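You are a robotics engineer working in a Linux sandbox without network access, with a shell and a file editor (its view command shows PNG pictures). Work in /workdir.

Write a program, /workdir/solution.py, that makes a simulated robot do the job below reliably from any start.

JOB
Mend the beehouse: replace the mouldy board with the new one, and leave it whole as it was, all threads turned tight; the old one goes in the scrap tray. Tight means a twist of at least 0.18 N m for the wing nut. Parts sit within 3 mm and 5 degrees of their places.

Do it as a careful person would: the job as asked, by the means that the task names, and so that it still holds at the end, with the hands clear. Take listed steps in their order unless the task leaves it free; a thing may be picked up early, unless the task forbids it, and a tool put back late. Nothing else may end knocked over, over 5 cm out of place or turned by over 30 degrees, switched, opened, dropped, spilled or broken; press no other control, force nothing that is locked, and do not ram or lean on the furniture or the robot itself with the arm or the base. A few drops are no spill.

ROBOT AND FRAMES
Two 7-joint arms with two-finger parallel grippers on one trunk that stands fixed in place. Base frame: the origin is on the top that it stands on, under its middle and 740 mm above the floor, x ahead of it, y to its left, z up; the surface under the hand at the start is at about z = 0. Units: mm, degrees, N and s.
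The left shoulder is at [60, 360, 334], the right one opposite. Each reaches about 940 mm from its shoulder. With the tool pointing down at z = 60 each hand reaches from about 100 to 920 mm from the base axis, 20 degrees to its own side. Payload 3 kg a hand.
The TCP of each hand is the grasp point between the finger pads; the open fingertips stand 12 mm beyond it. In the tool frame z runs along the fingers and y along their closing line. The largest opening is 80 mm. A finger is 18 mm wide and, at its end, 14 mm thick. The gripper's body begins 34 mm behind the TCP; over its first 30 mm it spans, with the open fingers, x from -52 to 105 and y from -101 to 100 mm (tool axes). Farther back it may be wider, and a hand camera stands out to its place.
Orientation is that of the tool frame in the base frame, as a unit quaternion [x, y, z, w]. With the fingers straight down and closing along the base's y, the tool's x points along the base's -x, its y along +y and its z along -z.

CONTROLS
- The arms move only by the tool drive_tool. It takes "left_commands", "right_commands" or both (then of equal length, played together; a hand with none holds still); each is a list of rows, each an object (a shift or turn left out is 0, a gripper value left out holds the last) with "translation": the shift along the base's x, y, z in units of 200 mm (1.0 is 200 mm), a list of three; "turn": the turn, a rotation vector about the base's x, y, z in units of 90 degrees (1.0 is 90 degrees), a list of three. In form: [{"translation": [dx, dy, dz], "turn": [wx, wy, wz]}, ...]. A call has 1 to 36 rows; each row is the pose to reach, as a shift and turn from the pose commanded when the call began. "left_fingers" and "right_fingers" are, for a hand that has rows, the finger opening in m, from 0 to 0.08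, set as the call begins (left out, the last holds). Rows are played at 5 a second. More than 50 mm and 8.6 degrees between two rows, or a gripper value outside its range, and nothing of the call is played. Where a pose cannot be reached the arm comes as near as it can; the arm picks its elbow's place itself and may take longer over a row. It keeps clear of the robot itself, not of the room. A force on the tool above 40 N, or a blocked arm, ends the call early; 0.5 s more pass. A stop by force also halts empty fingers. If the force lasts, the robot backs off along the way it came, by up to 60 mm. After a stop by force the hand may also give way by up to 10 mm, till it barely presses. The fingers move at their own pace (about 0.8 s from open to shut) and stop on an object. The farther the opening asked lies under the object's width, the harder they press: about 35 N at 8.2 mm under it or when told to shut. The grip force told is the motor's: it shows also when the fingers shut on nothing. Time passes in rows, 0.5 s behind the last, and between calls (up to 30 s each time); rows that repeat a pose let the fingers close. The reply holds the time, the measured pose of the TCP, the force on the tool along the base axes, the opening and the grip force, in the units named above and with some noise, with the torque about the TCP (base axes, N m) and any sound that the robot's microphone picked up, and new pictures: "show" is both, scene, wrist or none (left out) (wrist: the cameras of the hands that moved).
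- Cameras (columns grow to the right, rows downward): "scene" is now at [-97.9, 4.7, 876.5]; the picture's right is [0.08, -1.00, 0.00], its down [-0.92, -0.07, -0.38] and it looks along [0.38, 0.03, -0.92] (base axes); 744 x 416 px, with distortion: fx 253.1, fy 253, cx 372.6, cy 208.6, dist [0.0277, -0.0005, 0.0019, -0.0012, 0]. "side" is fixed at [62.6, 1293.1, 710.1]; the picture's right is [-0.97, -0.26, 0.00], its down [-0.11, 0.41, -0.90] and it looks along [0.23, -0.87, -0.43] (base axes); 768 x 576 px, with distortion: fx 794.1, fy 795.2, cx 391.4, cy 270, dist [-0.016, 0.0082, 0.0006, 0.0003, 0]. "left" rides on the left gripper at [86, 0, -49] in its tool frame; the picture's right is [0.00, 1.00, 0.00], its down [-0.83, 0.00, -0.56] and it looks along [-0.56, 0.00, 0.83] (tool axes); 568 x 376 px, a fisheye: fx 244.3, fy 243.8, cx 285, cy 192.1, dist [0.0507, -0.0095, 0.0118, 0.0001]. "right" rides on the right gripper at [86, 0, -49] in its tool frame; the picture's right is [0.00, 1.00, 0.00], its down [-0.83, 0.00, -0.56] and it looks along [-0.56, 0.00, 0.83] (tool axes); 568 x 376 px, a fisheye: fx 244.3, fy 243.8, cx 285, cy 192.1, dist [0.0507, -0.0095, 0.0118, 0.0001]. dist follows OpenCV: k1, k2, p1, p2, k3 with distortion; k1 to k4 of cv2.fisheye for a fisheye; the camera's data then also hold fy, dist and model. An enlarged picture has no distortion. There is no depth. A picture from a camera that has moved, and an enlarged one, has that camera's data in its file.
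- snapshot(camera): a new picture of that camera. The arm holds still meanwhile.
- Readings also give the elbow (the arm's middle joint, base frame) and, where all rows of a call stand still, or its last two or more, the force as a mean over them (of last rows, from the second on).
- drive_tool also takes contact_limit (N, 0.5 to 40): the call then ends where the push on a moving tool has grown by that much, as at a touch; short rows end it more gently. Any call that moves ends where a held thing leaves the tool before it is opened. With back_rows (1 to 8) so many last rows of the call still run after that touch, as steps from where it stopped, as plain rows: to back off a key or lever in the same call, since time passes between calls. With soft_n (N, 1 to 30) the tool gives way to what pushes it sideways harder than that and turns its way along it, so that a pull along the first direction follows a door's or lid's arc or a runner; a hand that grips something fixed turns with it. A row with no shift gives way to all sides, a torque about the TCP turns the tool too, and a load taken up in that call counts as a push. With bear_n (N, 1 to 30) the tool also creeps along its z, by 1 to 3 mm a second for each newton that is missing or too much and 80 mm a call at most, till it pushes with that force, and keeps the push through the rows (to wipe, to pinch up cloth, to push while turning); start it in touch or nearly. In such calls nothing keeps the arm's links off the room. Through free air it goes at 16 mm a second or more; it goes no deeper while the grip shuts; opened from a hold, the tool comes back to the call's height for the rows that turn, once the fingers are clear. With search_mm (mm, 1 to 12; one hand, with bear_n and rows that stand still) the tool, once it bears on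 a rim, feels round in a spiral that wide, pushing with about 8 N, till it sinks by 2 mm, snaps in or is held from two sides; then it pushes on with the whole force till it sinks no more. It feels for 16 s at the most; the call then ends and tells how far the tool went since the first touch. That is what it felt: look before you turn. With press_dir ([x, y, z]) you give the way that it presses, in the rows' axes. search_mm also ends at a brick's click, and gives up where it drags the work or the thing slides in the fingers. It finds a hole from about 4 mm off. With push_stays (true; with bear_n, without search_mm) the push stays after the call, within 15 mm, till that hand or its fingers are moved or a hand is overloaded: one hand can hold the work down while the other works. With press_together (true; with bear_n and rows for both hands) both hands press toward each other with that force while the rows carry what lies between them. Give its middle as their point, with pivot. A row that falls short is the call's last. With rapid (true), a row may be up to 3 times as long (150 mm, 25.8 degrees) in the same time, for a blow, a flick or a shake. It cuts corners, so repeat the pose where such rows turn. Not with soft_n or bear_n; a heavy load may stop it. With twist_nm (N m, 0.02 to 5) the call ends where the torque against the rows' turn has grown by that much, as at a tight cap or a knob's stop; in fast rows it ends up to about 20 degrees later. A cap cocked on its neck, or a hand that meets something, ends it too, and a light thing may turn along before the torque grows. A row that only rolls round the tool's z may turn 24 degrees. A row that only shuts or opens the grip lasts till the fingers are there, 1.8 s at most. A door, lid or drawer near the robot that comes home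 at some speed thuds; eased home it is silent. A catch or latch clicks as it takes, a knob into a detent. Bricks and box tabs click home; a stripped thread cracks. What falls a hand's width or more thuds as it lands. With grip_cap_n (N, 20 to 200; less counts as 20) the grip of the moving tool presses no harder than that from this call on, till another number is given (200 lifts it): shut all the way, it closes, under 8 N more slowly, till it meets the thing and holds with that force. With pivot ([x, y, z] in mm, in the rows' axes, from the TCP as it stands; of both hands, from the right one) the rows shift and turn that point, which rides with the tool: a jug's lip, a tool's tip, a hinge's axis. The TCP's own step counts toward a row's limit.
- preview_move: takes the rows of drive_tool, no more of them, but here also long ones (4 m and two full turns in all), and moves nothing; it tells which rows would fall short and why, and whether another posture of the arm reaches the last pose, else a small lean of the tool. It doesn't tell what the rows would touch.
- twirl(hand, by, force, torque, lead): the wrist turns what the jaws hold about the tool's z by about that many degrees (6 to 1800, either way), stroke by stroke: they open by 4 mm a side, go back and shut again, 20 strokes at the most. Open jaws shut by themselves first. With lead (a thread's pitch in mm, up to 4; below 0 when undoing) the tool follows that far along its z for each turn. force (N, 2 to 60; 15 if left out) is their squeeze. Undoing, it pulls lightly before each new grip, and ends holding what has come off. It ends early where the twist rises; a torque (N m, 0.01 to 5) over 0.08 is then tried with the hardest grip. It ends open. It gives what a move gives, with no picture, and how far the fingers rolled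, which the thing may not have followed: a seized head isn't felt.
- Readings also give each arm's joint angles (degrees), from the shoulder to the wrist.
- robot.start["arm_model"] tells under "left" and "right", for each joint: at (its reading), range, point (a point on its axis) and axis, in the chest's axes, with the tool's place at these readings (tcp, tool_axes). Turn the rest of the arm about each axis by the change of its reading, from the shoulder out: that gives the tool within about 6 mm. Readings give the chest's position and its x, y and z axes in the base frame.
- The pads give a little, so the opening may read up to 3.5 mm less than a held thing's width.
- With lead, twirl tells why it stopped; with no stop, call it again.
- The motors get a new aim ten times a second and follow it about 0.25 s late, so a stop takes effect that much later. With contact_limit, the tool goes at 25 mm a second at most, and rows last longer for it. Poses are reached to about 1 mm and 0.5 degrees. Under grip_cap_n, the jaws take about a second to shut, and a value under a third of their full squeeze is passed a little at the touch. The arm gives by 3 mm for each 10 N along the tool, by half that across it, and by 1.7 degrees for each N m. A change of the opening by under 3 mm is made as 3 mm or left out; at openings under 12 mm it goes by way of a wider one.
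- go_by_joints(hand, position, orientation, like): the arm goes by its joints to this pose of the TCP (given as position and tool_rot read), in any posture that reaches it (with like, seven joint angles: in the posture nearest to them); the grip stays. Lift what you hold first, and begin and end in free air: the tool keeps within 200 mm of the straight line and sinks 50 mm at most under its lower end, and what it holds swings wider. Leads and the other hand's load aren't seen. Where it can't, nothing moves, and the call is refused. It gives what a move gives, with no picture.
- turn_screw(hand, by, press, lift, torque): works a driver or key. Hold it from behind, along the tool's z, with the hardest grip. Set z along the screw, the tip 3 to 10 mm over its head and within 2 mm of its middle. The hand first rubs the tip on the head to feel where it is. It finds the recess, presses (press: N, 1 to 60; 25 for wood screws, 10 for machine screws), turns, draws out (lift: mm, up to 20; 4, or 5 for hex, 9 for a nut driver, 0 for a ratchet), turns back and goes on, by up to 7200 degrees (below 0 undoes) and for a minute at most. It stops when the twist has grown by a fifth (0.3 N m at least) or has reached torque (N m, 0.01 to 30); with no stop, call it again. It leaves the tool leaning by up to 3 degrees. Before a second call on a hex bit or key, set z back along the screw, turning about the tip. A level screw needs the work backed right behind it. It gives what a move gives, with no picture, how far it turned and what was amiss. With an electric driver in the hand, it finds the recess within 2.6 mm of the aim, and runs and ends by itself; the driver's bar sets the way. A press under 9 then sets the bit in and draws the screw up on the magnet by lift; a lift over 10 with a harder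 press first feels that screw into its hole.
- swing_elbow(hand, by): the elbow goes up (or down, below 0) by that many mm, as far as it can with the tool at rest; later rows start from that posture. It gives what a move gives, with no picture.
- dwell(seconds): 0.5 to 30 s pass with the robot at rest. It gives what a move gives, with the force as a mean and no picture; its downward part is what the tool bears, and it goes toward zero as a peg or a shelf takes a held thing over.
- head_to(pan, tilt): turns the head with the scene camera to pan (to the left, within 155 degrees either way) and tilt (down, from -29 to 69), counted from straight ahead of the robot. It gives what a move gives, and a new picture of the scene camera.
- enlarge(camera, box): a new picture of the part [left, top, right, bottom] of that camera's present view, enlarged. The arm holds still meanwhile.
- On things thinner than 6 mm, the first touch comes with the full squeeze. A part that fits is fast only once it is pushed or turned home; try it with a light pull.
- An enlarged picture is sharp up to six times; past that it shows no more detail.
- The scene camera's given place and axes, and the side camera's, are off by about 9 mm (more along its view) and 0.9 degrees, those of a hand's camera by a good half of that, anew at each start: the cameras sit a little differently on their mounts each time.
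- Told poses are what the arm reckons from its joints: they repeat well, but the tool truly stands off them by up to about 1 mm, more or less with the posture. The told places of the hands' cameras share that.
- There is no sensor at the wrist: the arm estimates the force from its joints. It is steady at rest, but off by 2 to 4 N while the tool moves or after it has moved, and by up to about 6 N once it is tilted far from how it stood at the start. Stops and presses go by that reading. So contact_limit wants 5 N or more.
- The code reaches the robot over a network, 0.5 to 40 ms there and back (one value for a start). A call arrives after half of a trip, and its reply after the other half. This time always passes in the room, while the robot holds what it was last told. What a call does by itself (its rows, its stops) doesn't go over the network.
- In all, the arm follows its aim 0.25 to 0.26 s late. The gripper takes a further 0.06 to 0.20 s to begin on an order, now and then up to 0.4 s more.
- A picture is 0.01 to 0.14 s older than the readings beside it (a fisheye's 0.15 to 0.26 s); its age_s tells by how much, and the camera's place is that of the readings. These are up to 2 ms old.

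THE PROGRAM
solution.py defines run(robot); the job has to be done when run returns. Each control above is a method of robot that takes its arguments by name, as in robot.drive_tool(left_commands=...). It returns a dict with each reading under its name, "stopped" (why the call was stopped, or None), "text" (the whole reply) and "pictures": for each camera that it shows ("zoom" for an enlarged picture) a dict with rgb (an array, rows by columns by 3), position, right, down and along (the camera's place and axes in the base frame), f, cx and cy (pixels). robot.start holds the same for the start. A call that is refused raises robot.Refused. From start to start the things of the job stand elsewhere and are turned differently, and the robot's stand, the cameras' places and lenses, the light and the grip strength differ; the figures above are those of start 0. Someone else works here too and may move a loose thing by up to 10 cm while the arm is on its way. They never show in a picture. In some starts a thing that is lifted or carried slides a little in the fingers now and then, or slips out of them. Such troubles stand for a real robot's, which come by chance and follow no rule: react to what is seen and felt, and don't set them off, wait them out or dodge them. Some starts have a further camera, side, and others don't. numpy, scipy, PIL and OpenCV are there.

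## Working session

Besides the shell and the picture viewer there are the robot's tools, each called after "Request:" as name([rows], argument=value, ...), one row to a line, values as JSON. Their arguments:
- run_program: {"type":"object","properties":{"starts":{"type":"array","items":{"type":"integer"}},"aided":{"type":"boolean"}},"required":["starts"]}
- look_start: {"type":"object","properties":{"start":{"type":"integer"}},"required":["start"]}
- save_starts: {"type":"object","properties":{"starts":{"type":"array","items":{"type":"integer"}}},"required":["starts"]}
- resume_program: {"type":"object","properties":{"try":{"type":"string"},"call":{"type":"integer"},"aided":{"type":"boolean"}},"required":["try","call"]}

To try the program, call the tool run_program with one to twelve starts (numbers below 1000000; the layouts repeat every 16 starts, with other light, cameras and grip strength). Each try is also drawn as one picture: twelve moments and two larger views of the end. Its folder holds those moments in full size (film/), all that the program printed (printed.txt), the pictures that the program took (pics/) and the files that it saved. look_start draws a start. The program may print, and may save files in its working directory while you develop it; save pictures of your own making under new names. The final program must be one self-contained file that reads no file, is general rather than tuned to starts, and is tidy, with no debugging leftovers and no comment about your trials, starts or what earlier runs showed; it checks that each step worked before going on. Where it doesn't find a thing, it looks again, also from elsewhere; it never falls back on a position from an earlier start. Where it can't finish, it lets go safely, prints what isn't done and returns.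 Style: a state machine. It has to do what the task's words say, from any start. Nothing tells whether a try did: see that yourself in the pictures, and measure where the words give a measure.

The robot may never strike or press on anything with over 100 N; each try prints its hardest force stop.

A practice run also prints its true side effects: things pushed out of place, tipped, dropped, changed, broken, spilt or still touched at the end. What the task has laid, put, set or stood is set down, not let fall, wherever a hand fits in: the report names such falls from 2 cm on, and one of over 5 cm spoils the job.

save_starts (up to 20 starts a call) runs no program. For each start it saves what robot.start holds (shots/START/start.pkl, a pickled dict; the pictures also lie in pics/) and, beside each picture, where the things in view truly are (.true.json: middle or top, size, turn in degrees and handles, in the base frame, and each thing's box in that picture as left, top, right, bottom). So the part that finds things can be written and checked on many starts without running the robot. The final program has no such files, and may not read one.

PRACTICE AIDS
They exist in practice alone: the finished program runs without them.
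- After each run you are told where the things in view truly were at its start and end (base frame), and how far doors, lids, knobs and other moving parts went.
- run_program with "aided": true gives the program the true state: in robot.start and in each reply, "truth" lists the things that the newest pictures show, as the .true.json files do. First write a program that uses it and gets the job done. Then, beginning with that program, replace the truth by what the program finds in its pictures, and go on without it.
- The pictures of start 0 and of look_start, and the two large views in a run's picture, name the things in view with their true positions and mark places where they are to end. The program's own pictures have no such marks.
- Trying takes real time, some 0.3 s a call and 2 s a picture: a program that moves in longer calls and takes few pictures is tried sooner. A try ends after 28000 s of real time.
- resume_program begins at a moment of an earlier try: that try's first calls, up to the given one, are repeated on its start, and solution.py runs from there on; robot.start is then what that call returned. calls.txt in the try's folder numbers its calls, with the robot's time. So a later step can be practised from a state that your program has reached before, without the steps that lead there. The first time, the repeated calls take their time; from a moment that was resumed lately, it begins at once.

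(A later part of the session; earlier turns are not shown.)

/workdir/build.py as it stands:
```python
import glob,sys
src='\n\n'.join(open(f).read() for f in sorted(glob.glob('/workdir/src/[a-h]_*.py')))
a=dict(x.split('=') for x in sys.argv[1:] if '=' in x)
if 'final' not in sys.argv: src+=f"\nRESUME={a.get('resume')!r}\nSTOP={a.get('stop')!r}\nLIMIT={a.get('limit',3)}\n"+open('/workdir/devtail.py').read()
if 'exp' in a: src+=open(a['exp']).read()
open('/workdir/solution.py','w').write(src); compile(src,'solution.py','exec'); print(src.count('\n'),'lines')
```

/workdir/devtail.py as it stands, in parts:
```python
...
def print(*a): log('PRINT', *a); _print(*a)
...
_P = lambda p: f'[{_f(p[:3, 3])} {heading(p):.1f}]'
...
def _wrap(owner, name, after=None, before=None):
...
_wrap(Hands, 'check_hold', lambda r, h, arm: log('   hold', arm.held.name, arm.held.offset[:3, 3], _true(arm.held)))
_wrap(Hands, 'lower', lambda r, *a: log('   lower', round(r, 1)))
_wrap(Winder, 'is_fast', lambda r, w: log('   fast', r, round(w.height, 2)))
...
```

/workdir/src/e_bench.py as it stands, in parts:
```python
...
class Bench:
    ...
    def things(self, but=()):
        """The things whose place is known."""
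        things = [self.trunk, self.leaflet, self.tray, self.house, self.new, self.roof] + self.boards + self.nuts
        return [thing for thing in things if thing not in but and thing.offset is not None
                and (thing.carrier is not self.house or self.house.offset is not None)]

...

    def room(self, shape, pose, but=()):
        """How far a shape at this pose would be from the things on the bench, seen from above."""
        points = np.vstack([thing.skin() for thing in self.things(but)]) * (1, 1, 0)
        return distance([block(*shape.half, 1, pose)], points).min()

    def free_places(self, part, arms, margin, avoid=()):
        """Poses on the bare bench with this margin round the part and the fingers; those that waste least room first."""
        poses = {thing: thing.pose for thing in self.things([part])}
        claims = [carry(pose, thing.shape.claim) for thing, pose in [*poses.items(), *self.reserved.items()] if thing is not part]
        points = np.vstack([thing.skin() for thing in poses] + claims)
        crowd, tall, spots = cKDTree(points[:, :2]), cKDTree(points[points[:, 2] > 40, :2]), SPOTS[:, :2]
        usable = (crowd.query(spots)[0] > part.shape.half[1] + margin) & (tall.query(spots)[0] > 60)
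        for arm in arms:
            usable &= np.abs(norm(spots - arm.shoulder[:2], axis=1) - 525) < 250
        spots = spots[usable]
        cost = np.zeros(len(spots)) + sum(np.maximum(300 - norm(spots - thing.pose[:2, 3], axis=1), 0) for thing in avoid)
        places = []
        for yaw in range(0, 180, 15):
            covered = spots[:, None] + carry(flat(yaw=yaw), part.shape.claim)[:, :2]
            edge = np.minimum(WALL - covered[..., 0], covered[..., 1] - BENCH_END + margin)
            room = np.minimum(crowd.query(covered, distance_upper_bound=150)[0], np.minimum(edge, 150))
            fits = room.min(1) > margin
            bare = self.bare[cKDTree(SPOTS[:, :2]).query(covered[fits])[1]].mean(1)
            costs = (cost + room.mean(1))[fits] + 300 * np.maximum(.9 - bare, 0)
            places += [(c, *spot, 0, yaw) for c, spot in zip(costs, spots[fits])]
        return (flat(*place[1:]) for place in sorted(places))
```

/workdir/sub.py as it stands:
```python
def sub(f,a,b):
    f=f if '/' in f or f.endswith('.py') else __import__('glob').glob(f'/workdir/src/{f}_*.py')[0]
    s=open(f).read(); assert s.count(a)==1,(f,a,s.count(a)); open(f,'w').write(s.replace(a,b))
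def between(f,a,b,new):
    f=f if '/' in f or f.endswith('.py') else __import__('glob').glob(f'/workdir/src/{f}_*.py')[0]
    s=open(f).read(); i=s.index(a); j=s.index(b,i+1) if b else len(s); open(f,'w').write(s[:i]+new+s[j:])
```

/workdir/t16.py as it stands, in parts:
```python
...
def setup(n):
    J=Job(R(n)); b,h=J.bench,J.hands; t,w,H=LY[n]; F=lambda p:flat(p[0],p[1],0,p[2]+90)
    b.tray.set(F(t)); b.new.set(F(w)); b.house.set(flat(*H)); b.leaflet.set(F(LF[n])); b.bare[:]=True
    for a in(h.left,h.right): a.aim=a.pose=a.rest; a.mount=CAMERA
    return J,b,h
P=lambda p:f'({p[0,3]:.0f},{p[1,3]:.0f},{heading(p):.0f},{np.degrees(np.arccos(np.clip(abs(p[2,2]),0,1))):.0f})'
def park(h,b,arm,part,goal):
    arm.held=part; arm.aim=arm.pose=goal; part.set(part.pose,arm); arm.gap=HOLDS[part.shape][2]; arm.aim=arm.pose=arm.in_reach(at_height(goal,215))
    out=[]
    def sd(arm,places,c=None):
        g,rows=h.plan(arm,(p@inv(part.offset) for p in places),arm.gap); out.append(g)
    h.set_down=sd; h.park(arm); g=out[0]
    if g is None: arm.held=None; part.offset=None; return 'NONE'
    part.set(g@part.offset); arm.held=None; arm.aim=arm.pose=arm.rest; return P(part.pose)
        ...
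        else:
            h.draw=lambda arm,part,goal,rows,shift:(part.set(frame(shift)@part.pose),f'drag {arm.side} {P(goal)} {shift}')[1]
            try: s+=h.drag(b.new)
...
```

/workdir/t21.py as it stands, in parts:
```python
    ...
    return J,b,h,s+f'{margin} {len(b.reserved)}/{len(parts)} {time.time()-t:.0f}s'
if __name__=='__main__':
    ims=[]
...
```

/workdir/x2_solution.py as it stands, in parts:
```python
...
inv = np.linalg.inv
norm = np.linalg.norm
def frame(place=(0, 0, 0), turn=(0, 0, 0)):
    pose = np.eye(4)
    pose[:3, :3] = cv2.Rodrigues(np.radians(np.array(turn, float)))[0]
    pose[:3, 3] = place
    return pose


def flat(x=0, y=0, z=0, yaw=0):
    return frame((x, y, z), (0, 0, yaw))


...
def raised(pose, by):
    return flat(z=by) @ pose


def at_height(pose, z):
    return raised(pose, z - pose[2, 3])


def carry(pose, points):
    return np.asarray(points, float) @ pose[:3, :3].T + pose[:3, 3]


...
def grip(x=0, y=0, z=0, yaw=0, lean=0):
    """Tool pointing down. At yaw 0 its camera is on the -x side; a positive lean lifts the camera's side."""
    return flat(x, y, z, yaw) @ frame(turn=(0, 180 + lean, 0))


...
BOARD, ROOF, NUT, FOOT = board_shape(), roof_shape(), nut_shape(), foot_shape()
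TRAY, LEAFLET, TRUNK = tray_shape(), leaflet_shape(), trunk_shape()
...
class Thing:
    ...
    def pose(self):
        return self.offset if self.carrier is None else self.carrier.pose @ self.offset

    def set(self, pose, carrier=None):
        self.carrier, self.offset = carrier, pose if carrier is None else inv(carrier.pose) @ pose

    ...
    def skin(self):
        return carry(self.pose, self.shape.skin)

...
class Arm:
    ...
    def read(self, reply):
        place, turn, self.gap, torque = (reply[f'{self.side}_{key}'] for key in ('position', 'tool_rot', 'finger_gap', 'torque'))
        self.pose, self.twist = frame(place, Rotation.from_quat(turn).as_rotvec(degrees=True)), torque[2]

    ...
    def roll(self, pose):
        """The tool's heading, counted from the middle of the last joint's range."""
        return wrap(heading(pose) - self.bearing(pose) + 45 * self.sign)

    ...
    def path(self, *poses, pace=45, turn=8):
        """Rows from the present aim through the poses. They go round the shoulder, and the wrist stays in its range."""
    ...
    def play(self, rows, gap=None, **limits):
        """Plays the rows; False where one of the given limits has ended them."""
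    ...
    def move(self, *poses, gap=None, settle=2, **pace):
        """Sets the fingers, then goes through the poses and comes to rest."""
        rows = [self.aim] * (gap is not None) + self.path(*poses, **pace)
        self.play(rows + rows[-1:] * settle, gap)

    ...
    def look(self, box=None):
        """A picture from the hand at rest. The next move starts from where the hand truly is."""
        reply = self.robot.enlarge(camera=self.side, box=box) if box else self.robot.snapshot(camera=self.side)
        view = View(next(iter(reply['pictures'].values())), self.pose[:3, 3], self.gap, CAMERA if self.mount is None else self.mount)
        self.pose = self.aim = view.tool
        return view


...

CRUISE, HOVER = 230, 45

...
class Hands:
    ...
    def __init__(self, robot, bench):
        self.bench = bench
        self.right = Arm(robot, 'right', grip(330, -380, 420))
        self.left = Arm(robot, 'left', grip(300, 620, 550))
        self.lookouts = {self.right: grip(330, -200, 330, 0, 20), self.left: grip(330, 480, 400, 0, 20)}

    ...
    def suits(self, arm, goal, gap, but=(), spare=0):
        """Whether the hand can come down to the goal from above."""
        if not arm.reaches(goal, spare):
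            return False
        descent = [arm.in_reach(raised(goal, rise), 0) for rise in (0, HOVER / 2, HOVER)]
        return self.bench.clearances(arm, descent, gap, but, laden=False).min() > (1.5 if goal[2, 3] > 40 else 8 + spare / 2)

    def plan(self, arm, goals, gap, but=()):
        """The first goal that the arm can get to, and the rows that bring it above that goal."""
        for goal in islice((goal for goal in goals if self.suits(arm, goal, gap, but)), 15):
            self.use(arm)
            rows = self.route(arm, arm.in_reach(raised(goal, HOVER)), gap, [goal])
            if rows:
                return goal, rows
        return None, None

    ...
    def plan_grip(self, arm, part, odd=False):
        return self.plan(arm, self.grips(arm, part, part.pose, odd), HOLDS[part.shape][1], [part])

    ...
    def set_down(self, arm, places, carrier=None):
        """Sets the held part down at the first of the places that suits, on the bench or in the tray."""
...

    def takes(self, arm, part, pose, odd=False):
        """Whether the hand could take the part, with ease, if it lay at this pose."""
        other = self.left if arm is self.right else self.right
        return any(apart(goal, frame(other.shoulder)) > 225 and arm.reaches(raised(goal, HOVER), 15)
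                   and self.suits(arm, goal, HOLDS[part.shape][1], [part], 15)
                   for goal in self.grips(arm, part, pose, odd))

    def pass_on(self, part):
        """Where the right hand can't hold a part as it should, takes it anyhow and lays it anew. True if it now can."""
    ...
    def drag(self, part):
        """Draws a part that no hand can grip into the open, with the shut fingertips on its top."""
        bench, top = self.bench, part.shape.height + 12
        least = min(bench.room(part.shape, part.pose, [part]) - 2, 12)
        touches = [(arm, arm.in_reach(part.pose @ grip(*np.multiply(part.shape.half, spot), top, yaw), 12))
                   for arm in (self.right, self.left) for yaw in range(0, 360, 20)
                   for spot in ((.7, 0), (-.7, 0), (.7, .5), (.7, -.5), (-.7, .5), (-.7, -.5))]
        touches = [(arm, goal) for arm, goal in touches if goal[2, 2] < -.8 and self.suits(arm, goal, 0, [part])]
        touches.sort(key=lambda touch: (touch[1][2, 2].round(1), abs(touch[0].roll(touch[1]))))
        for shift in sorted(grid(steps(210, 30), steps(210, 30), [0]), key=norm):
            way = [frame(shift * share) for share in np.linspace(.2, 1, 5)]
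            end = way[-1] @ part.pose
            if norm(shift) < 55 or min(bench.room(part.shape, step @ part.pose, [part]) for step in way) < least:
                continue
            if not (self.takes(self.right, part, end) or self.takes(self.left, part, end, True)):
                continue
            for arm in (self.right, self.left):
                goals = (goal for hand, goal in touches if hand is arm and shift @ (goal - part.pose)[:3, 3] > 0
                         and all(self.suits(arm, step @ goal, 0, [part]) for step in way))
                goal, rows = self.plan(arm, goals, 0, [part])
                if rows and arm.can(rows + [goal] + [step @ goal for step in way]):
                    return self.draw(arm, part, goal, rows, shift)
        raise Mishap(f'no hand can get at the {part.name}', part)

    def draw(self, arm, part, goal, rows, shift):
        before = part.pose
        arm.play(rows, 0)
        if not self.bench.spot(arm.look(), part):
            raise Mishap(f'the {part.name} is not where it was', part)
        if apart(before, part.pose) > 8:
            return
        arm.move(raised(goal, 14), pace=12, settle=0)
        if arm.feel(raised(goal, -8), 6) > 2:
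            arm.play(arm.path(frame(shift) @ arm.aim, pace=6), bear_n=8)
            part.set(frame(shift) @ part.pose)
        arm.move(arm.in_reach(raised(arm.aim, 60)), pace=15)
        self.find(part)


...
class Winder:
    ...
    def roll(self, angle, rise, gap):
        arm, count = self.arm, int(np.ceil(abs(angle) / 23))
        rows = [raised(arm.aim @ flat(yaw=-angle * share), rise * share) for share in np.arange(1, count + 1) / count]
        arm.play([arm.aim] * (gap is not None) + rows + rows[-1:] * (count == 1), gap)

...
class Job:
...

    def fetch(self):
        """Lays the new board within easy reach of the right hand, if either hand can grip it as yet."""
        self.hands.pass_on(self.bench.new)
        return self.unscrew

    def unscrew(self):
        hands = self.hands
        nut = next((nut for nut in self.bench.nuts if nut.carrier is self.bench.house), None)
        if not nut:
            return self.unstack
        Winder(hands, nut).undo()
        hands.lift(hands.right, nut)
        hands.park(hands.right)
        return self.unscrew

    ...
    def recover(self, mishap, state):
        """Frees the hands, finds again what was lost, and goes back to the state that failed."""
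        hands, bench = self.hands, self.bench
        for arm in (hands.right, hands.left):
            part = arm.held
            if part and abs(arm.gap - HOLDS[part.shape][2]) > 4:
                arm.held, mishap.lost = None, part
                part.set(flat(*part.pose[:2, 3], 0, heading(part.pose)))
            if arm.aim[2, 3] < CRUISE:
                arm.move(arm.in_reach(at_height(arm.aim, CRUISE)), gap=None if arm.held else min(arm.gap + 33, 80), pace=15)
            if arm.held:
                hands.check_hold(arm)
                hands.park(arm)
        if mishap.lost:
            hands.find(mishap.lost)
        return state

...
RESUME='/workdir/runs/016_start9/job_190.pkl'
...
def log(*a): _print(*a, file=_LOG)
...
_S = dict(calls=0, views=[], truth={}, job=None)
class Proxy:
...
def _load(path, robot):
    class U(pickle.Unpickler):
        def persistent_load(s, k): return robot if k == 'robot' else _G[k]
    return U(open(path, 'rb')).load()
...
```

View /workdir/v/park.png

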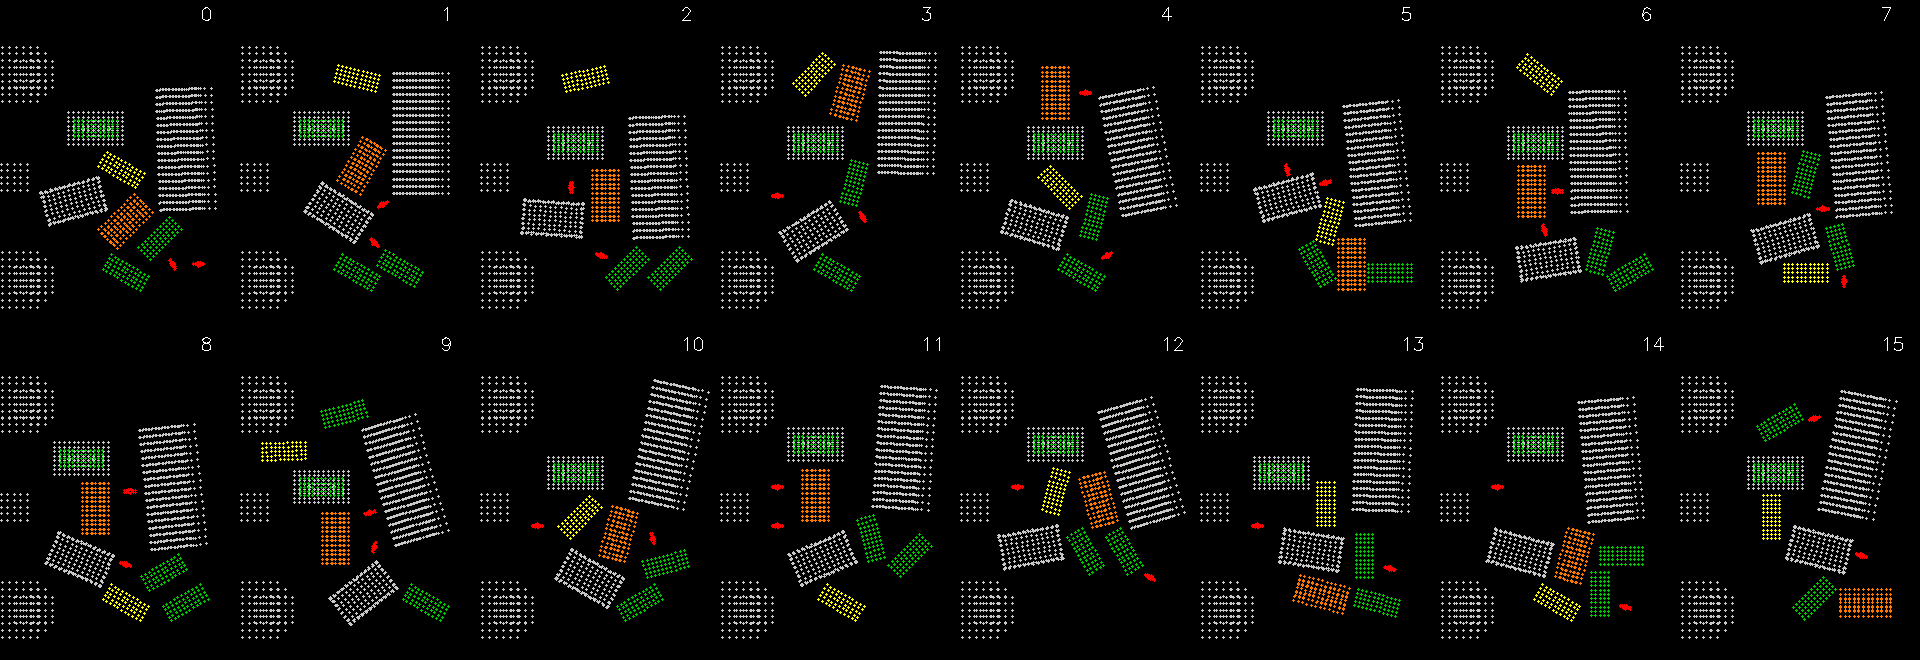

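Request:
resume_program(try="016_start9", call=200, aided=true)

```text
start 9: the program ran to its end; ended at 347 s after 8 calls; force stops 1, the hardest at 40 N; side effects: nest yellow is still touched; picture: runs/017_start9/film.png
truly, at the start (base frame, mm): blue nest board middle [235.0, 70.0, 30.0], turned -90.0 degrees; white nest board middle [235.0, 70.0, 46.0], turned -90.0 degrees; red nest board middle [235.0, 70.0, 62.0], turned -90.0 degrees; new board middle [104.0, 195.0, 8.0], turned 92.0 degrees; green nest board middle [235.0, 70.0, 94.0], turned -90.0 degrees; orange nest board middle [235.0, 70.0, 110.0], turned -90.0 degrees; nest roof middle [235.0, 70.0, 133.0], turned -90.0 degrees; wing nut middle [190.0, 70.0, 158.0], turned -90.0 degrees; wing nut middle [280.0, 70.0, 158.0], turned -90.0 degrees; mouldy board middle [235.0, 70.0, 78.0], turned -90.0 degrees; scrap tray top [383.0, -301.0, 4.0], turned -52.0 degrees; leaflet middle [528.0, 94.0, 133.0], turned -74.0 degrees; scrap tray middle [383.0, -301.0, 14.0], turned -52.0 degrees
truly, at the end (base frame, mm): blue nest board middle [235.0, 68.0, 30.0], turned -90.0 degrees; white nest board middle [235.0, 68.0, 46.0], turned -90.0 degrees; red nest board middle [235.0, 68.0, 62.0], turned -90.0 degrees; new board middle [125.0, 205.0, 8.0], turned 92.0 degrees; green nest board middle [481.0, -400.0, 8.0], turned -60.0 degrees; orange nest board middle [330.0, 336.0, 8.0], turned -90.0 degrees; nest roof middle [570.0, -250.0, 15.0], turned -150.0 degrees; wing nut middle [255.0, -115.0, 10.0], turned 6.0 degrees; wing nut middle [330.0, -145.0, 10.0], turned 0.0 degrees; mouldy board middle [385.0, -301.0, 12.0], turned -52.0 degrees; scrap tray top [383.0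, -301.0, 4.0], turned -52.0 degrees; slate foot middle [235.0, 68.0, 81.0], turned -90.0 degrees; leaflet middle [528.0, 94.0, 133.0], turned -74.0 degrees
```

```bash
cd /workdir; cut -c1-400 runs/017_start9/log.txt | grep -v "^left\|chest\|head"; ls runs/017_start9/pics | tail -5
```

```text
t: 341.8
right_position: [157.1, 194.5, 28.0]
right_tool_rot: [0.941, -0.339, -0.001, 0.001]
right_contact_force: [1.3, 0.9, 0.8]
right_torque: [-0.02, -0.09, 0.13]
right_finger_gap: 0.0
right_grip_force: 28.2
right_joint angles: [74.6, 33.7, 4.9, 122.3, -6.1, 24.5, -56.2]
right_elbow: [117.9, -123.0, 552.0]
right joints allow a turn about the tool's z of: [80.0, -30.0]
stopped in row 5 (right hand): the force on the tool changed by as much as was asked; the commanded pose now lies on the row's line, as far along as the tool got
#1 342.9 r n3 [167.8 199.9 28.1] 140 F[-4 -4 8] T0.03 g0.0 j[74 34 5 121 -6 25 -57]  
   look 0 #2
#3 344.2 r n3 [179.0 204.4 28.0] 140 F[-3 -2 8] T0.01 g0.0 j[73 35 5 119 -6 26 -58]  
   look 1 #4
#5 345.1 r n3 [181.0 205.1 28.0] 140 F[-1 -1 4] T0.08 g0.0 j[73 35 5 119 -6 26 -58] row 2 (right passed its limit at 40 N (the reading 
the right hand was stopped in row 2 (right hand): the force on the tool passed its limit at 40 N (the readings are from after the stop); the commanded pose is now the measured one
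t: 346.6
right_position: [180.7, 205.2, 28.0]
right_tool_rot: [0.941, -0.339, 0.0, 0.0]
right_contact_force: [-0.9, -0.3, 2.5]
right_mean force: [-0.72, -0.39, 2.66]
right_torque: [-0.15, -0.35, 0.09]
right_finger_gap: 0.0
right_grip_force: 0.1
right_joint angles: [72.6, 35.2, 4.9, 119.2, -6.4, 25.9, -58.1]
right_elbow: [128.0, -119.9, 545.0]
stops so far: 1, the hardest at 40 N
243_right.png
246_scene.json
246_scene.png
247_side.json
247_side.png
```

```bash
cd /workdir && cat > x2.py <<'E'

def run(robot):
    robot = Proxy(robot); job = _load(RESUME, robot); _S['job'] = job; h = job.hands; R = h.right
    R.read(robot.start); R.aim = R.pose; z = R.aim[2, 3]
    def board(): R.look(); log('   ', [(t['centre'], t['yaw'], t.get('tilt')) for t in _S['last'] if t['name'].startswith('new')])
    def attempt(tag, f):
        log(tag)
        try: f()
        except Mishap as e: log('STOP')
        try: R.move(at_height(R.aim, z + 6), pace=3)
        except Mishap as e: log('STOP2'); R.move(at_height(R.aim, z + 6), pace=3)
        board()
    def pos(d, depth, pace):
        R.move(at_height(R.aim, z - depth), pace=2); R.move(frame(d) @ at_height(R.aim, z - depth), pace=pace)
    attempt('pos 1.5 pace 3', lambda: pos((45, 15, 0), 1.5, 3))
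    attempt('pos 1.5 pace 3 back', lambda: pos((-45, -15, 0), 1.5, 3))
    attempt('pos 1.0 pace 6', lambda: pos((45, 15, 0), 1.0, 6))
    attempt('pos 2.5 pace 3 back', lambda: pos((-45, -15, 0), 2.5, 3))
    def bear(d, n, pace):
        R.move(at_height(R.aim, z), pace=2); R.play(R.path(frame(d) @ R.aim, pace=pace), bear_n=n)
    attempt('bear 5 pace 3', lambda: bear((45, 15, 0), 5, 3))
    R.move(gap=20)
    attempt('gap 20 pos 1.5 pace 3 back', lambda: pos((-45, -15, 0), 1.5, 3))
    attempt('gap 20 pos 1.5 pace 3', lambda: pos((45, 15, 0), 1.5, 3))
E
cp src/e_bench.py /tmp/e.py; python build.py exp=x2.py resume=/workdir/runs/016_start9/job_190.pkl
```

```text
1489 lines
```

Request:
resume_program(try="016_start9", call=200, aided=true)

```text
start 9: the program ran to its end; ended at 392 s after 29 calls; force stops 1, the hardest at 40 N; side effects: none; picture: runs/018_start9/film.png
truly, at the start (base frame, mm): blue nest board middle [235.0, 70.0, 30.0], turned -90.0 degrees; white nest board middle [235.0, 70.0, 46.0], turned -90.0 degrees; red nest board middle [235.0, 70.0, 62.0], turned -90.0 degrees; new board middle [104.0, 195.0, 8.0], turned 92.0 degrees; green nest board middle [235.0, 70.0, 94.0], turned -90.0 degrees; orange nest board middle [235.0, 70.0, 110.0], turned -90.0 degrees; nest roof middle [235.0, 70.0, 133.0], turned -90.0 degrees; wing nut middle [190.0, 70.0, 158.0], turned -90.0 degrees; wing nut middle [280.0, 70.0, 158.0], turned -90.0 degrees; mouldy board middle [235.0, 70.0, 78.0], turned -90.0 degrees; scrap tray top [383.0, -301.0, 4.0], turned -52.0 degrees; leaflet middle [528.0, 94.0, 133.0], turned -74.0 degrees; scrap tray middle [383.0, -301.0, 14.0], turned -52.0 degrees
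truly, at the end (base frame, mm): blue nest board middle [235.0, 68.0, 30.0], turned -90.0 degrees; white nest board middle [235.0, 68.0, 46.0], turned -90.0 degrees; red nest board middle [235.0, 68.0, 62.0], turned -90.0 degrees; new board middle [99.0, 203.0, 8.0], turned 90.0 degrees; green nest board middle [481.0, -400.0, 8.0], turned -60.0 degrees; orange nest board middle [330.0, 336.0, 8.0], turned -90.0 degrees; nest roof middle [570.0, -250.0, 15.0], turned -150.0 degrees; wing nut middle [255.0, -115.0, 10.0], turned 6.0 degrees; wing nut middle [330.0, -145.0, 10.0], turned 0.0 degrees; mouldy board middle [385.0, -301.0, 12.0], turned -52.0 degrees; scrap tray top [383.0, -301.0, 4.0], turned -52.0 degrees; slate foot middle [235.0, 68.0, 81.0], turned -90.0 degrees; leaflet middle [528.0, 94.0, 133.0], turned -74.0 degrees
```

```bash
cd /workdir; cut -c1-200 runs/018_start9/log.txt | grep -v "look"
```

```text
pos 1.5 pace 3
#1 342.9 r n3 [157.1 194.6 28.0] 140 F[1 0 3] T0.12 g0.0 j[75 34 5 122 -6 24 -56]  
#2 347.3 r n19 [201.4 209.8 27.9] 140 F[-3 -1 7] T0.22 g0.0 j[71 36 5 117 -6 27 -60]  
#3 348.8 r n5 [202.7 209.3 34.5] 140 F[0 -1 -1] T-0.02 g0.0 j[70 35 5 117 -6 28 -60]  
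    [([144.0, 209.0, 8.0], 92.0, 0)]
pos 1.5 pace 3 back
#5 350.6 r n6 [202.7 209.5 28.0] 140 F[-0 -2 5] T0.17 g0.0 j[70 36 5 117 -6 27 -60]  
#6 354.9 r n19 [158.1 194.7 28.1] 140 F[4 1 6] T0.05 g0.0 j[74 34 6 122 -7 24 -55]  
#7 356.5 r n5 [157.4 194.1 33.3] 140 F[0 1 -1] T0.00 g0.0 j[74 33 6 123 -7 25 -55]  
    [([106.0, 198.0, 8.0], 92.0, 0)]
pos 1.0 pace 6
#9 358.2 r n6 [157.5 194.4 28.0] 140 F[0 1 4] T0.25 g0.0 j[74 34 6 122 -8 24 -55]  
#10 359.3 r n11 [163.7 195.8 28.0] 140 F[-0 0 1] T0.02 g0.0 j[73 34 6 122 -7 25 -56] row 3 (right passed its limit at 40 N (the reading 
STOP
#11 360.6 r n4 [163.6 196.2 34.5] 140 F[0 -0 -1] T-0.10 g0.0 j[73 33 6 122 -7 25 -56]  
    [([106.0, 199.0, 8.0], 92.0, 0)]
pos 2.5 pace 3 back
#13 362.6 r n7 [163.8 196.4 28.1] 140 F[-1 -3 11] T0.16 g0.0 j[73 34 6 122 -8 25 -56]  
#14 366.9 r n19 [118.7 181.6 27.9] 140 F[5 2 6] T0.12 g0.0 j[77 32 6 126 -8 22 -51]  
#15 368.5 r n5 [117.9 181.2 33.5] 140 F[1 -0 -1] T-0.05 g0.0 j[76 31 6 127 -8 23 -51]  
    [([66.0, 188.0, 8.0], 90.0, 0)]
bear 5 pace 3
#17 370.1 r n5 [118.0 181.3 28.3] 140 F[1 0 2] T0.13 g0.0 j[77 32 6 126 -8 22 -50]  
#18 374.0 r n17 [162.9 196.1 28.2] 140 F[-3 -2 4] T0.04 g0.0 j[72 34 7 122 -9 25 -55]  
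#19 375.3 r n4 [163.4 196.5 32.8] 140 F[1 0 -1] T-0.14 g0.0 j[72 33 7 122 -8 25 -55]  
    [([103.0, 202.0, 8.0], 90.0, 0)]
#21 376.9 r n3 [163.4 196.5 32.8] 140 F[1 0 -1] T-0.13 g19.9 j[72 33 7 122 -8 25 -55]  
gap 20 pos 1.5 pace 3 back
#22 378.7 r n6 [163.4 196.8 27.8] 140 F[0 -1 7] T0.01 g19.9 j[72 34 7 122 -9 25 -55]  
#23 383.0 r n19 [118.5 181.3 27.9] 140 F[4 3 7] T0.08 g19.9 j[76 32 7 126 -10 22 -50]  
#24 384.5 r n5 [118.6 180.8 33.3] 140 F[1 1 -0] T0.05 g19.9 j[76 31 7 127 -9 23 -50]  
    [([65.0, 191.0, 8.0], 89.0, 0)]
gap 20 pos 1.5 pace 3
#26 386.3 r n6 [118.6 181.2 27.9] 140 F[-0 1 5] T0.12 g19.8 j[76 32 7 126 -10 22 -50]  
#27 390.7 r n19 [163.4 196.1 27.9] 140 F[-3 -0 3] T0.08 g19.9 j[71 34 7 122 -10 25 -54]  
#28 392.2 r n5 [163.3 196.6 34.4] 140 F[0 -1 -1] T-0.09 g19.9 j[71 33 8 122 -10 25 -54]  
    [([99.0, 203.0, 8.0], 90.0, 0)]
```

```bash
cd /workdir
python - <<'E'
from sub import *
sub('e',"cost = np.zeros(len(spots)) + sum(","cost = norm(spots - part.pose[:2, 3], axis=1) / 20\n        cost += sum(")
between('f',"    def park(","    def takes(",'''    def places(self, arm, part, margin):
        """Where this arm may lay a part so that the right hand can take it again, not in the way of the new board."""
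        new = self.bench.new
        stuck = new is not part and new.carrier is None and not self.takes(self.right, new, new.pose)
        for place in self.bench.free_places(part, {arm, self.right}, margin, [new] * stuck):
            if self.takes(self.right, part, place) and (arm is self.right or self.takes(arm, part, place, True)):
                yield place

    def reserve(self, parts):
        """Shares out the bench among parts that will be laid aside, with as wide a margin as all of them can have."""
        for margin in MARGINS:
            reserved = self.bench.reserved = {}
            for part in parts:
                for place in islice(self.places(self.left if part is self.bench.new else self.right, part, margin), 1):
                    reserved[part] = place
            if len(reserved) == len(parts):
                return

    def park(self, arm):
        """Lays the held part aside: at its reserved place if that is still free, else at any other."""
        bench, part = self.bench, arm.held

        def choices():
            if part in bench.reserved and bench.room(part.shape, bench.reserved[part], [part]) > 10:
                yield bench.reserved[part]
            for margin in MARGINS:
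                yield from islice(self.places(arm, part, margin), 0, 40, 4)
            bench.reserved.clear()
            yield from self.places(arm, part, MARGINS[-1])

        def turns(place):
            return sorted((place, place @ flat(yaw=180)), key=lambda pose: abs(arm.roll(pose @ inv(part.offset))))

        self.set_down(arm, (pose for place in choices() for pose in turns(place)))
        bench.reserved.pop(part, None)

''')
sub('f',"CRUISE, HOVER = 230, 45","CRUISE, HOVER, MARGINS = 230, 45, (30, 22, 14)")
sub('f',"grip(330, -380, 420)","grip(300, -600, 520)")
sub('f',"if self.suits(arm, goal, gap, but)), 15):","if self.suits(arm, goal, gap, but)), 30):")
sub('f',"if norm(shift) < 55 or min(","if norm(shift) < 55 or end[0, 3] < 150 or min(")
sub('f',"            arm.play(arm.path(frame(shift) @ arm.aim, pace=6), bear_n=8)\n            part.set(frame(shift) @ part.pose)",
 "            pressed = raised(arm.aim, -1.8)\n            arm.move(pressed, frame(shift) @ pressed, pace=2.5)\n            part.set(frame(shift) @ part.pose)")
between('e',"    def room(","    def free_places(",'''    def room(self, shape, pose, but=()):
        """How far a shape at this pose, and the fingers that hold it, would be from the things, seen from above."""
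        points = np.vstack([thing.skin() for thing in self.things(but)])
        return cKDTree(points[:, :2]).query(carry(pose, shape.claim)[:, :2])[0].min()

''')
between('h',"    def fetch(","    def unscrew(",'''    def fetch(self):
        """Plans where the parts will lie, and brings the new board to the right hand if it can be gripped as yet."""
        hands, bench = self.hands, self.bench
        parts = [bench.roof, bench.boards[-1], bench.boards[-2], *bench.nuts]
        if not hands.plan_grip(hands.right, bench.new)[1]:
            hands.reserve([bench.new] + parts)
            hands.pass_on(bench.new)
        hands.reserve(parts)
        return self.unscrew

''')
sub('h',"gap=None if arm.held else min(arm.gap + 33, 80)","gap=None if arm.held or arm.gap < 2 else min(arm.gap + 33, 80)")
sub('devtail.py',"_wrap(Hands, 'lower'","_wrap(Hands, 'reserve', lambda r, h, p: log('   reserved', *[t.name + _P(p) for t, p in h.bench.reserved.items()]))\n_wrap(Hands, 'lower'")
E
cat > t17.py <<'E'
from t16 import *
import sys
def sim(n,seed=None,nb=2):
    t=time.time(); J,b,h=setup(n); s=f'{n}: '
    if seed is not None:
        r=np.random.default_rng(seed*16+n); p=b.tray.pose
        for _ in range(50):
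            q=frame((*r.uniform(-70,70,2),0))@p
            if b.room(TRAY,q,[b.tray])>15: b.tray.set(q); break
    parts=[b.roof,b.boards[5],b.boards[4]]+b.nuts
    g,rows=h.plan_grip(h.right,b.new)
    if rows: s+='direct'
    else:
        h.reserve([b.new]+parts)
        for arm in(h.left,h.right):
            g,rows=h.plan_grip(arm,b.new,True)
            if rows: s+=f'{arm.side}->'+park(h,b,arm,b.new,g); break
        else: s+='stuck'
    h.reserve(parts)
    for part in b.nuts+[b.roof]+b.boards[::-1][:nb]:
        if part.shape is NUT: part.offset=part.offset@flat(yaw=90)
        g,rows=h.plan_grip(h.right,part)
        s+=' '+(park(h,b,h.right,part,g) if rows else 'NOGRIP')
    L=[p for p in b.nuts+[b.roof]+b.boards[::-1][:nb] if p.offset is not None]
    bad=[p.name for p in L if not h.takes(h.right,p,p.pose)]
    return J,b,h,s+f' {bad or ""} m{min(b.room(p.shape,p.pose,[p]) for p in L):.0f} {time.time()-t:.0f}s'
if __name__=='__main__':
    for n in range(16):
        J,b,h,s=sim(n,eval(sys.argv[1]),int(sys.argv[2])); print(s.replace(',0)',')'))
    J,b,h,s=sim(9,None,2); b.boards[3].set(at_height(b.tray.pose,4),b.tray)
    h.draw=lambda arm,part,goal,rows,shift:f'drag {arm.side} {P(goal)} {shift}'
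    t=time.time(); print(h.drag(b.new),time.time()-t)
E
python t17.py None 2
```

```text
0: direct (300,55,90) (435,-170,15) (420,-5,90) (315,-200,15) (390,-335,-30)  m29 4s
1: direct (420,220,-30) (570,-200,-15) (375,40,60) (360,-335,-30) (465,-200,60)  m31 4s
2: direct (270,-35,90) (435,295,150) (390,-65,90) (375,-245,30) (495,-305,30)  m30 4s
3: direct (150,-65,180) (255,-50,180) (405,295,75) (420,-20,75) (540,-80,30)  m29 4s
4: left->(300,-35,-45) (390,295,0) (510,-350,0) (285,295,90) (420,-140,75) (390,-305,135)  m30 6s
5: left->(390,325,15) (270,55,90) (405,-20,15) (360,-185,15) (375,-335,-30) (510,-290,90)  m27 5s
6: direct (360,-50,0) (315,-185,105) (270,-50,90) (495,-215,120) (585,-335,180)  m15 8s
7: left->(390,325,-165) (150,-65,180) (435,-20,0) (285,-5,90) (405,-335,15) (540,-245,90)  m31 6s
8: left->(375,325,15) (405,55,0) (390,-50,0) (285,-5,90) (420,-215,90) (510,-335,15)  m30 6s
9: stuck (405,-20,15) (420,-140,75) (285,-110,90) (600,-335,-30) (315,325,-165)  m30 8s
10: left->(300,-35,45) (420,-20,0) (150,-65,180) (285,295,90) (420,280,105) (420,-140,150)  m31 6s
11: left->(315,-20,45) (270,70,105) (375,100,75) (495,-125,105) (375,-335,-30) (525,-320,-30)  m30 7s
12: left->(315,10,-60) (150,100,180) (450,85,15) (435,-125,15) (615,-155,45) (615,-305,45)  m31 6s
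13: direct (150,-65,180) (270,-20,75) (375,-305,-15) (390,10,90) (540,-125,60)  m30 4s
14: left->(300,-35,0) (150,100,180) (345,55,75) (465,-140,-0) (600,-245,-0) (420,-275,-0)  m29 7s
15: left->(375,280,30) (165,-50,180) (375,-35,75) (270,-50,90) (615,-185,45) (615,-320,45) ['board 6'] m16 14sTraceback (most recent call last):
  File "/workdir/t17.py", line 32, in <module>
    t=time.time(); print(h.drag(b.new),time.time()-t)
                         ~~~~~~^^^^^^^
  File "/workdir/src/f_hands.py", line 317, in drag
    raise Mishap(f'no hand can get at the {part.name}', part)
off.Mishap: no hand can get at the new board
```

```bash
cd /workdir && python - <<'E'
from sub import *
between('e',"        spots = spots[usable]\n","        places = []","""        for thing in avoid:
            usable &= norm(spots - thing.pose[:2, 3], axis=1) > 300
        spots = spots[usable]
        cost = norm(spots - part.pose[:2, 3], axis=1) / 20
""")
E
python - <<'E'
from t17 import *
J,b,h,s=sim(9,None,2); print(s); b.boards[3].set(at_height(b.tray.pose,4),b.tray)
h.draw=lambda arm,part,goal,rows,shift:f'drag {arm.side} {P(goal)} {shift}'
t=time.time(); print(h.drag(b.new),time.time()-t)
E
python build.py limit=2
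```

```text
9: stuck (495,-350,135,0) (630,-305,-15,0) (270,-95,90,0) (390,-80,75,0) (555,-230,90,0) ['near wing nut'] m18 9s
drag right (156,211,122,0) [120.  30.   0.] 2.0600268840789795
1503 lines
```

Request:
run_program(starts=[1,9,11,6,15], aided=true)

```text
start 1: the program ran to its end; ended at 106 s after 53 calls; force stops 0; side effects: nest nut is still touched; picture: runs/019_start1/film.png
truly, at the start (base frame, mm): blue nest board middle [235.0, 170.0, 30.0], turned -90.0 degrees; white nest board middle [235.0, 170.0, 46.0], turned -90.0 degrees; red nest board middle [235.0, 170.0, 62.0], turned -90.0 degrees; new board middle [359.0, 345.0, 8.0], turned 76.0 degrees; green nest board middle [235.0, 170.0, 94.0], turned -90.0 degrees; orange nest board middle [235.0, 170.0, 110.0], turned -90.0 degrees; nest roof middle [235.0, 170.0, 133.0], turned -90.0 degrees; wing nut middle [190.0, 170.0, 158.0], turned -90.0 degrees; wing nut middle [280.0, 170.0, 158.0], turned -90.0 degrees; mouldy board middle [235.0, 170.0, 78.0], turned -90.0 degrees; scrap tray top [295.0, -125.0, 4.0], turned -122.0 degrees; leaflet middle [583.0, 154.0, 133.0], turned -90.0 degrees
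truly, at the end (base frame, mm): blue nest board middle [235.0, 170.0, 30.0], turned -90.0 degrees; white nest board middle [235.0, 170.0, 46.0], turned -90.0 degrees; red nest board middle [235.0, 170.0, 62.0], turned -90.0 degrees; new board middle [359.0, 345.0, 8.0], turned 76.0 degrees; green nest board middle [235.0, 170.0, 94.0], turned -90.0 degrees; orange nest board middle [235.0, 170.0, 110.0], turned -90.0 degrees; nest roof middle [235.0, 170.0, 133.0], turned -90.0 degrees; wing nut middle [191.0, 170.0, 188.0], turned 37.0 degrees; wing nut middle [280.0, 170.0, 158.0], turned -90.0 degrees; mouldy board middle [235.0, 170.0, 78.0], turned -90.0 degrees; scrap tray top [295.0, -125.0, 4.0], turned -122.0 degrees; slate foot middle [235.0, 170.0, 81.0], turned -90.0 degrees; scrap tray middle [295.0, -125.0, 14.0], turned -122.0 degrees; leaflet middle [583.0, 154.0, 133.0], turned -90.0 degrees
Mishap: the right hand was left short of its aim
Mishap: the right hand was left short of its aim
Mishap: the right hand was left short of its aim
Not done.

start 9: the program ran to its end; ended at 368 s after 202 calls; force stops 0; side effects: none; picture: runs/019_start9/film.png
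truly, at the start (base frame, mm): blue nest board middle [235.0, 70.0, 30.0], turned -90.0 degrees; white nest board middle [235.0, 70.0, 46.0], turned -90.0 degrees; red nest board middle [235.0, 70.0, 62.0], turned -90.0 degrees; new board middle [104.0, 195.0, 8.0], turned 92.0 degrees; green nest board middle [235.0, 70.0, 94.0], turned -90.0 degrees; orange nest board middle [235.0, 70.0, 110.0], turned -90.0 degrees; nest roof middle [235.0, 70.0, 133.0], turned -90.0 degrees; wing nut middle [190.0, 70.0, 158.0], turned -90.0 degrees; wing nut middle [280.0, 70.0, 158.0], turned -90.0 degrees; mouldy board middle [235.0, 70.0, 78.0], turned -90.0 degrees; scrap tray top [383.0, -301.0, 4.0], turned -52.0 degrees; leaflet middle [528.0, 94.0, 133.0], turned -74.0 degrees; scrap tray middle [383.0, -301.0, 14.0], turned -52.0 degrees
truly, at the end (base frame, mm): blue nest board middle [236.0, 69.0, 30.0], turned -90.0 degrees; white nest board middle [235.0, 69.0, 46.0], turned -90.0 degrees; red nest board middle [235.0, 69.0, 62.0], turned -90.0 degrees; new board middle [206.0, 228.0, 8.0], turned 90.0 degrees; green nest board middle [586.0, -335.0, 8.0], turned -120.0 degrees; orange nest board middle [390.0, -79.0, 8.0], turned -15.0 degrees; nest roof middle [271.0, -110.0, 15.0], turned 0.0 degrees; wing nut middle [465.0, -170.0, 10.0], turned -131.0 degrees; wing nut middle [540.0, -230.0, 10.0], turned -73.0 degrees; mouldy board middle [383.0, -301.0, 12.0], turned -52.0 degrees; scrap tray top [383.0, -301.0, 4.0], turned -52.0 degrees; slate foot middle [236.0, 69.0, 81.0], turned -90.0 degrees; leaflet middle [528.0, 94.0, 133.0], turned -74.0 degrees
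Mishap: the right hand cannot get at the new board
Mishap: the right hand was left short of its aim
Mishap: the right hand was left short of its aim
Not done.

start 11: the program ran to its end; ended at 930 s after 606 calls; force stops 0; side effects: none; picture: runs/019_start11/film.png
truly, at the start (base frame, mm): blue nest board middle [285.0, 220.0, 30.0], turned -90.0 degrees; white nest board middle [285.0, 220.0, 46.0], turned -90.0 degrees; red nest board middle [285.0, 220.0, 62.0], turned -90.0 degrees; new board middle [357.0, 373.0, 8.0], turned -75.0 degrees; green nest board middle [285.0, 220.0, 94.0], turned -90.0 degrees; orange nest board middle [285.0, 220.0, 110.0], turned -90.0 degrees; nest roof middle [285.0, 220.0, 133.0], turned -90.0 degrees; wing nut middle [240.0, 220.0, 158.0], turned -90.0 degrees; wing nut middle [330.0, 220.0, 158.0], turned -90.0 degrees; mouldy board middle [285.0, 220.0, 78.0], turned -90.0 degrees; scrap tray top [309.0, -180.0, 4.0], turned -67.0 degrees; leaflet middle [596.0, 206.0, 133.0], turned -94.0 degrees
truly, at the end (base frame, mm): blue nest board middle [286.0, 220.0, 30.0], turned -91.0 degrees; white nest board middle [286.0, 220.0, 45.0], turned -91.0 degrees; red nest board middle [286.0, 220.0, 61.0], turned -91.0 degrees; new board middle [285.0, 220.0, 77.0], turned -91.0 degrees; green nest board middle [287.0, 220.0, 93.0], turned -90.0 degrees; orange nest board middle [287.0, 220.0, 109.0], turned -90.0 degrees; nest roof middle [287.0, 219.0, 132.0], turned -91.0 degrees; wing nut middle [241.0, 220.0, 157.0], turned 21.0 degrees; wing nut middle [331.0, 219.0, 157.0], turned -60.0 degrees; mouldy board middle [311.0, -177.0, 12.0], turned -68.0 degrees; scrap tray top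 [309.0, -180.0, 4.0], turned -67.0 degrees
The near wing nut bears 0.92 N m.
The far wing nut bears 0.49 N m.
Done.

start 6: the program ran to its end; ended at 834 s after 543 calls; force stops 0; side effects: none; picture: runs/019_start6/film.png
truly, at the start (base frame, mm): blue nest board middle [285.0, 120.0, 30.0], turned -90.0 degrees; white nest board middle [285.0, 120.0, 46.0], turned -90.0 degrees; red nest board middle [285.0, 120.0, 62.0], turned -90.0 degrees; new board middle [298.0, 359.0, 8.0], turned 52.0 degrees; green nest board middle [285.0, 120.0, 94.0], turned -90.0 degrees; orange nest board middle [285.0, 120.0, 110.0], turned -90.0 degrees; nest roof middle [285.0, 120.0, 133.0], turned -90.0 degrees; wing nut middle [240.0, 120.0, 158.0], turned -90.0 degrees; wing nut middle [330.0, 120.0, 158.0], turned -90.0 degrees; mouldy board middle [285.0, 120.0, 78.0], turned -90.0 degrees; scrap tray top [329.0, -289.0, 4.0], turned -81.0 degrees; leaflet middle [504.0, 89.0, 133.0], turned -89.0 degrees
truly, at the end (base frame, mm): blue nest board middle [287.0, 119.0, 30.0], turned -91.0 degrees; white nest board middle [287.0, 119.0, 45.0], turned -91.0 degrees; red nest board middle [287.0, 119.0, 61.0], turned -91.0 degrees; new board middle [286.0, 120.0, 77.0], turned -90.0 degrees; green nest board middle [287.0, 120.0, 93.0], turned -90.0 degrees; orange nest board middle [288.0, 120.0, 109.0], turned -90.0 degrees; nest roof middle [288.0, 120.0, 132.0], turned -90.0 degrees; wing nut middle [242.0, 120.0, 157.0], turned 21.0 degrees; wing nut middle [332.0, 119.0, 157.0], turned -26.0 degrees; mouldy board middle [331.0, -289.0, 12.0], turned -81.0 degrees; scrap tray top [329.0, -289.0, 4.0], turned -81.0 degrees
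The near wing nut bears 0.68 N m.
The far wing nut bears 0.40 N m.
Done.

start 15: the program ran to its end; ended at 912 s after 596 calls; force stops 0; side effects: none; picture: runs/019_start15/film.png
truly, at the start (base frame, mm): blue nest board middle [285.0, 120.0, 30.0], turned -90.0 degrees; white nest board middle [285.0, 120.0, 46.0], turned -90.0 degrees; red nest board middle [285.0, 120.0, 62.0], turned -90.0 degrees; new board middle [299.0, 446.0, 8.0], turned 1.0 degrees; green nest board middle [285.0, 120.0, 94.0], turned -90.0 degrees; orange nest board middle [285.0, 120.0, 110.0], turned -90.0 degrees; nest roof middle [285.0, 120.0, 133.0], turned -90.0 degrees; wing nut middle [240.0, 120.0, 158.0], turned -90.0 degrees; wing nut middle [330.0, 120.0, 158.0], turned -90.0 degrees; mouldy board middle [285.0, 120.0, 78.0], turned -90.0 degrees; scrap tray top [437.0, -149.0, 4.0], turned -104.0 degrees; leaflet middle [571.0, 181.0, 133.0], turned -101.0 degrees; scrap tray middle [437.0, -149.0, 14.0], turned -104.0 degrees
truly, at the end (base frame, mm): blue nest board middle [286.0, 118.0, 30.0], turned -92.0 degrees; white nest board middle [286.0, 118.0, 45.0], turned -92.0 degrees; red nest board middle [286.0, 117.0, 61.0], turned -91.0 degrees; new board middle [287.0, 119.0, 77.0], turned -91.0 degrees; green nest board middle [287.0, 119.0, 93.0], turned -91.0 degrees; orange nest board middle [287.0, 117.0, 109.0], turned -91.0 degrees; nest roof middle [286.0, 118.0, 132.0], turned -91.0 degrees; wing nut middle [241.0, 119.0, 157.0], turned 29.0 degrees; wing nut middle [331.0, 116.0, 157.0], turned -60.0 degrees; mouldy board middle [434.0, -148.0, 12.0], turned -104.0 degrees; scrap tray top [437.0, -149.0, 4.0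], turned -104.0 degrees
The near wing nut bears 0.37 N m.
The far wing nut bears 0.38 N m.
Done.
```

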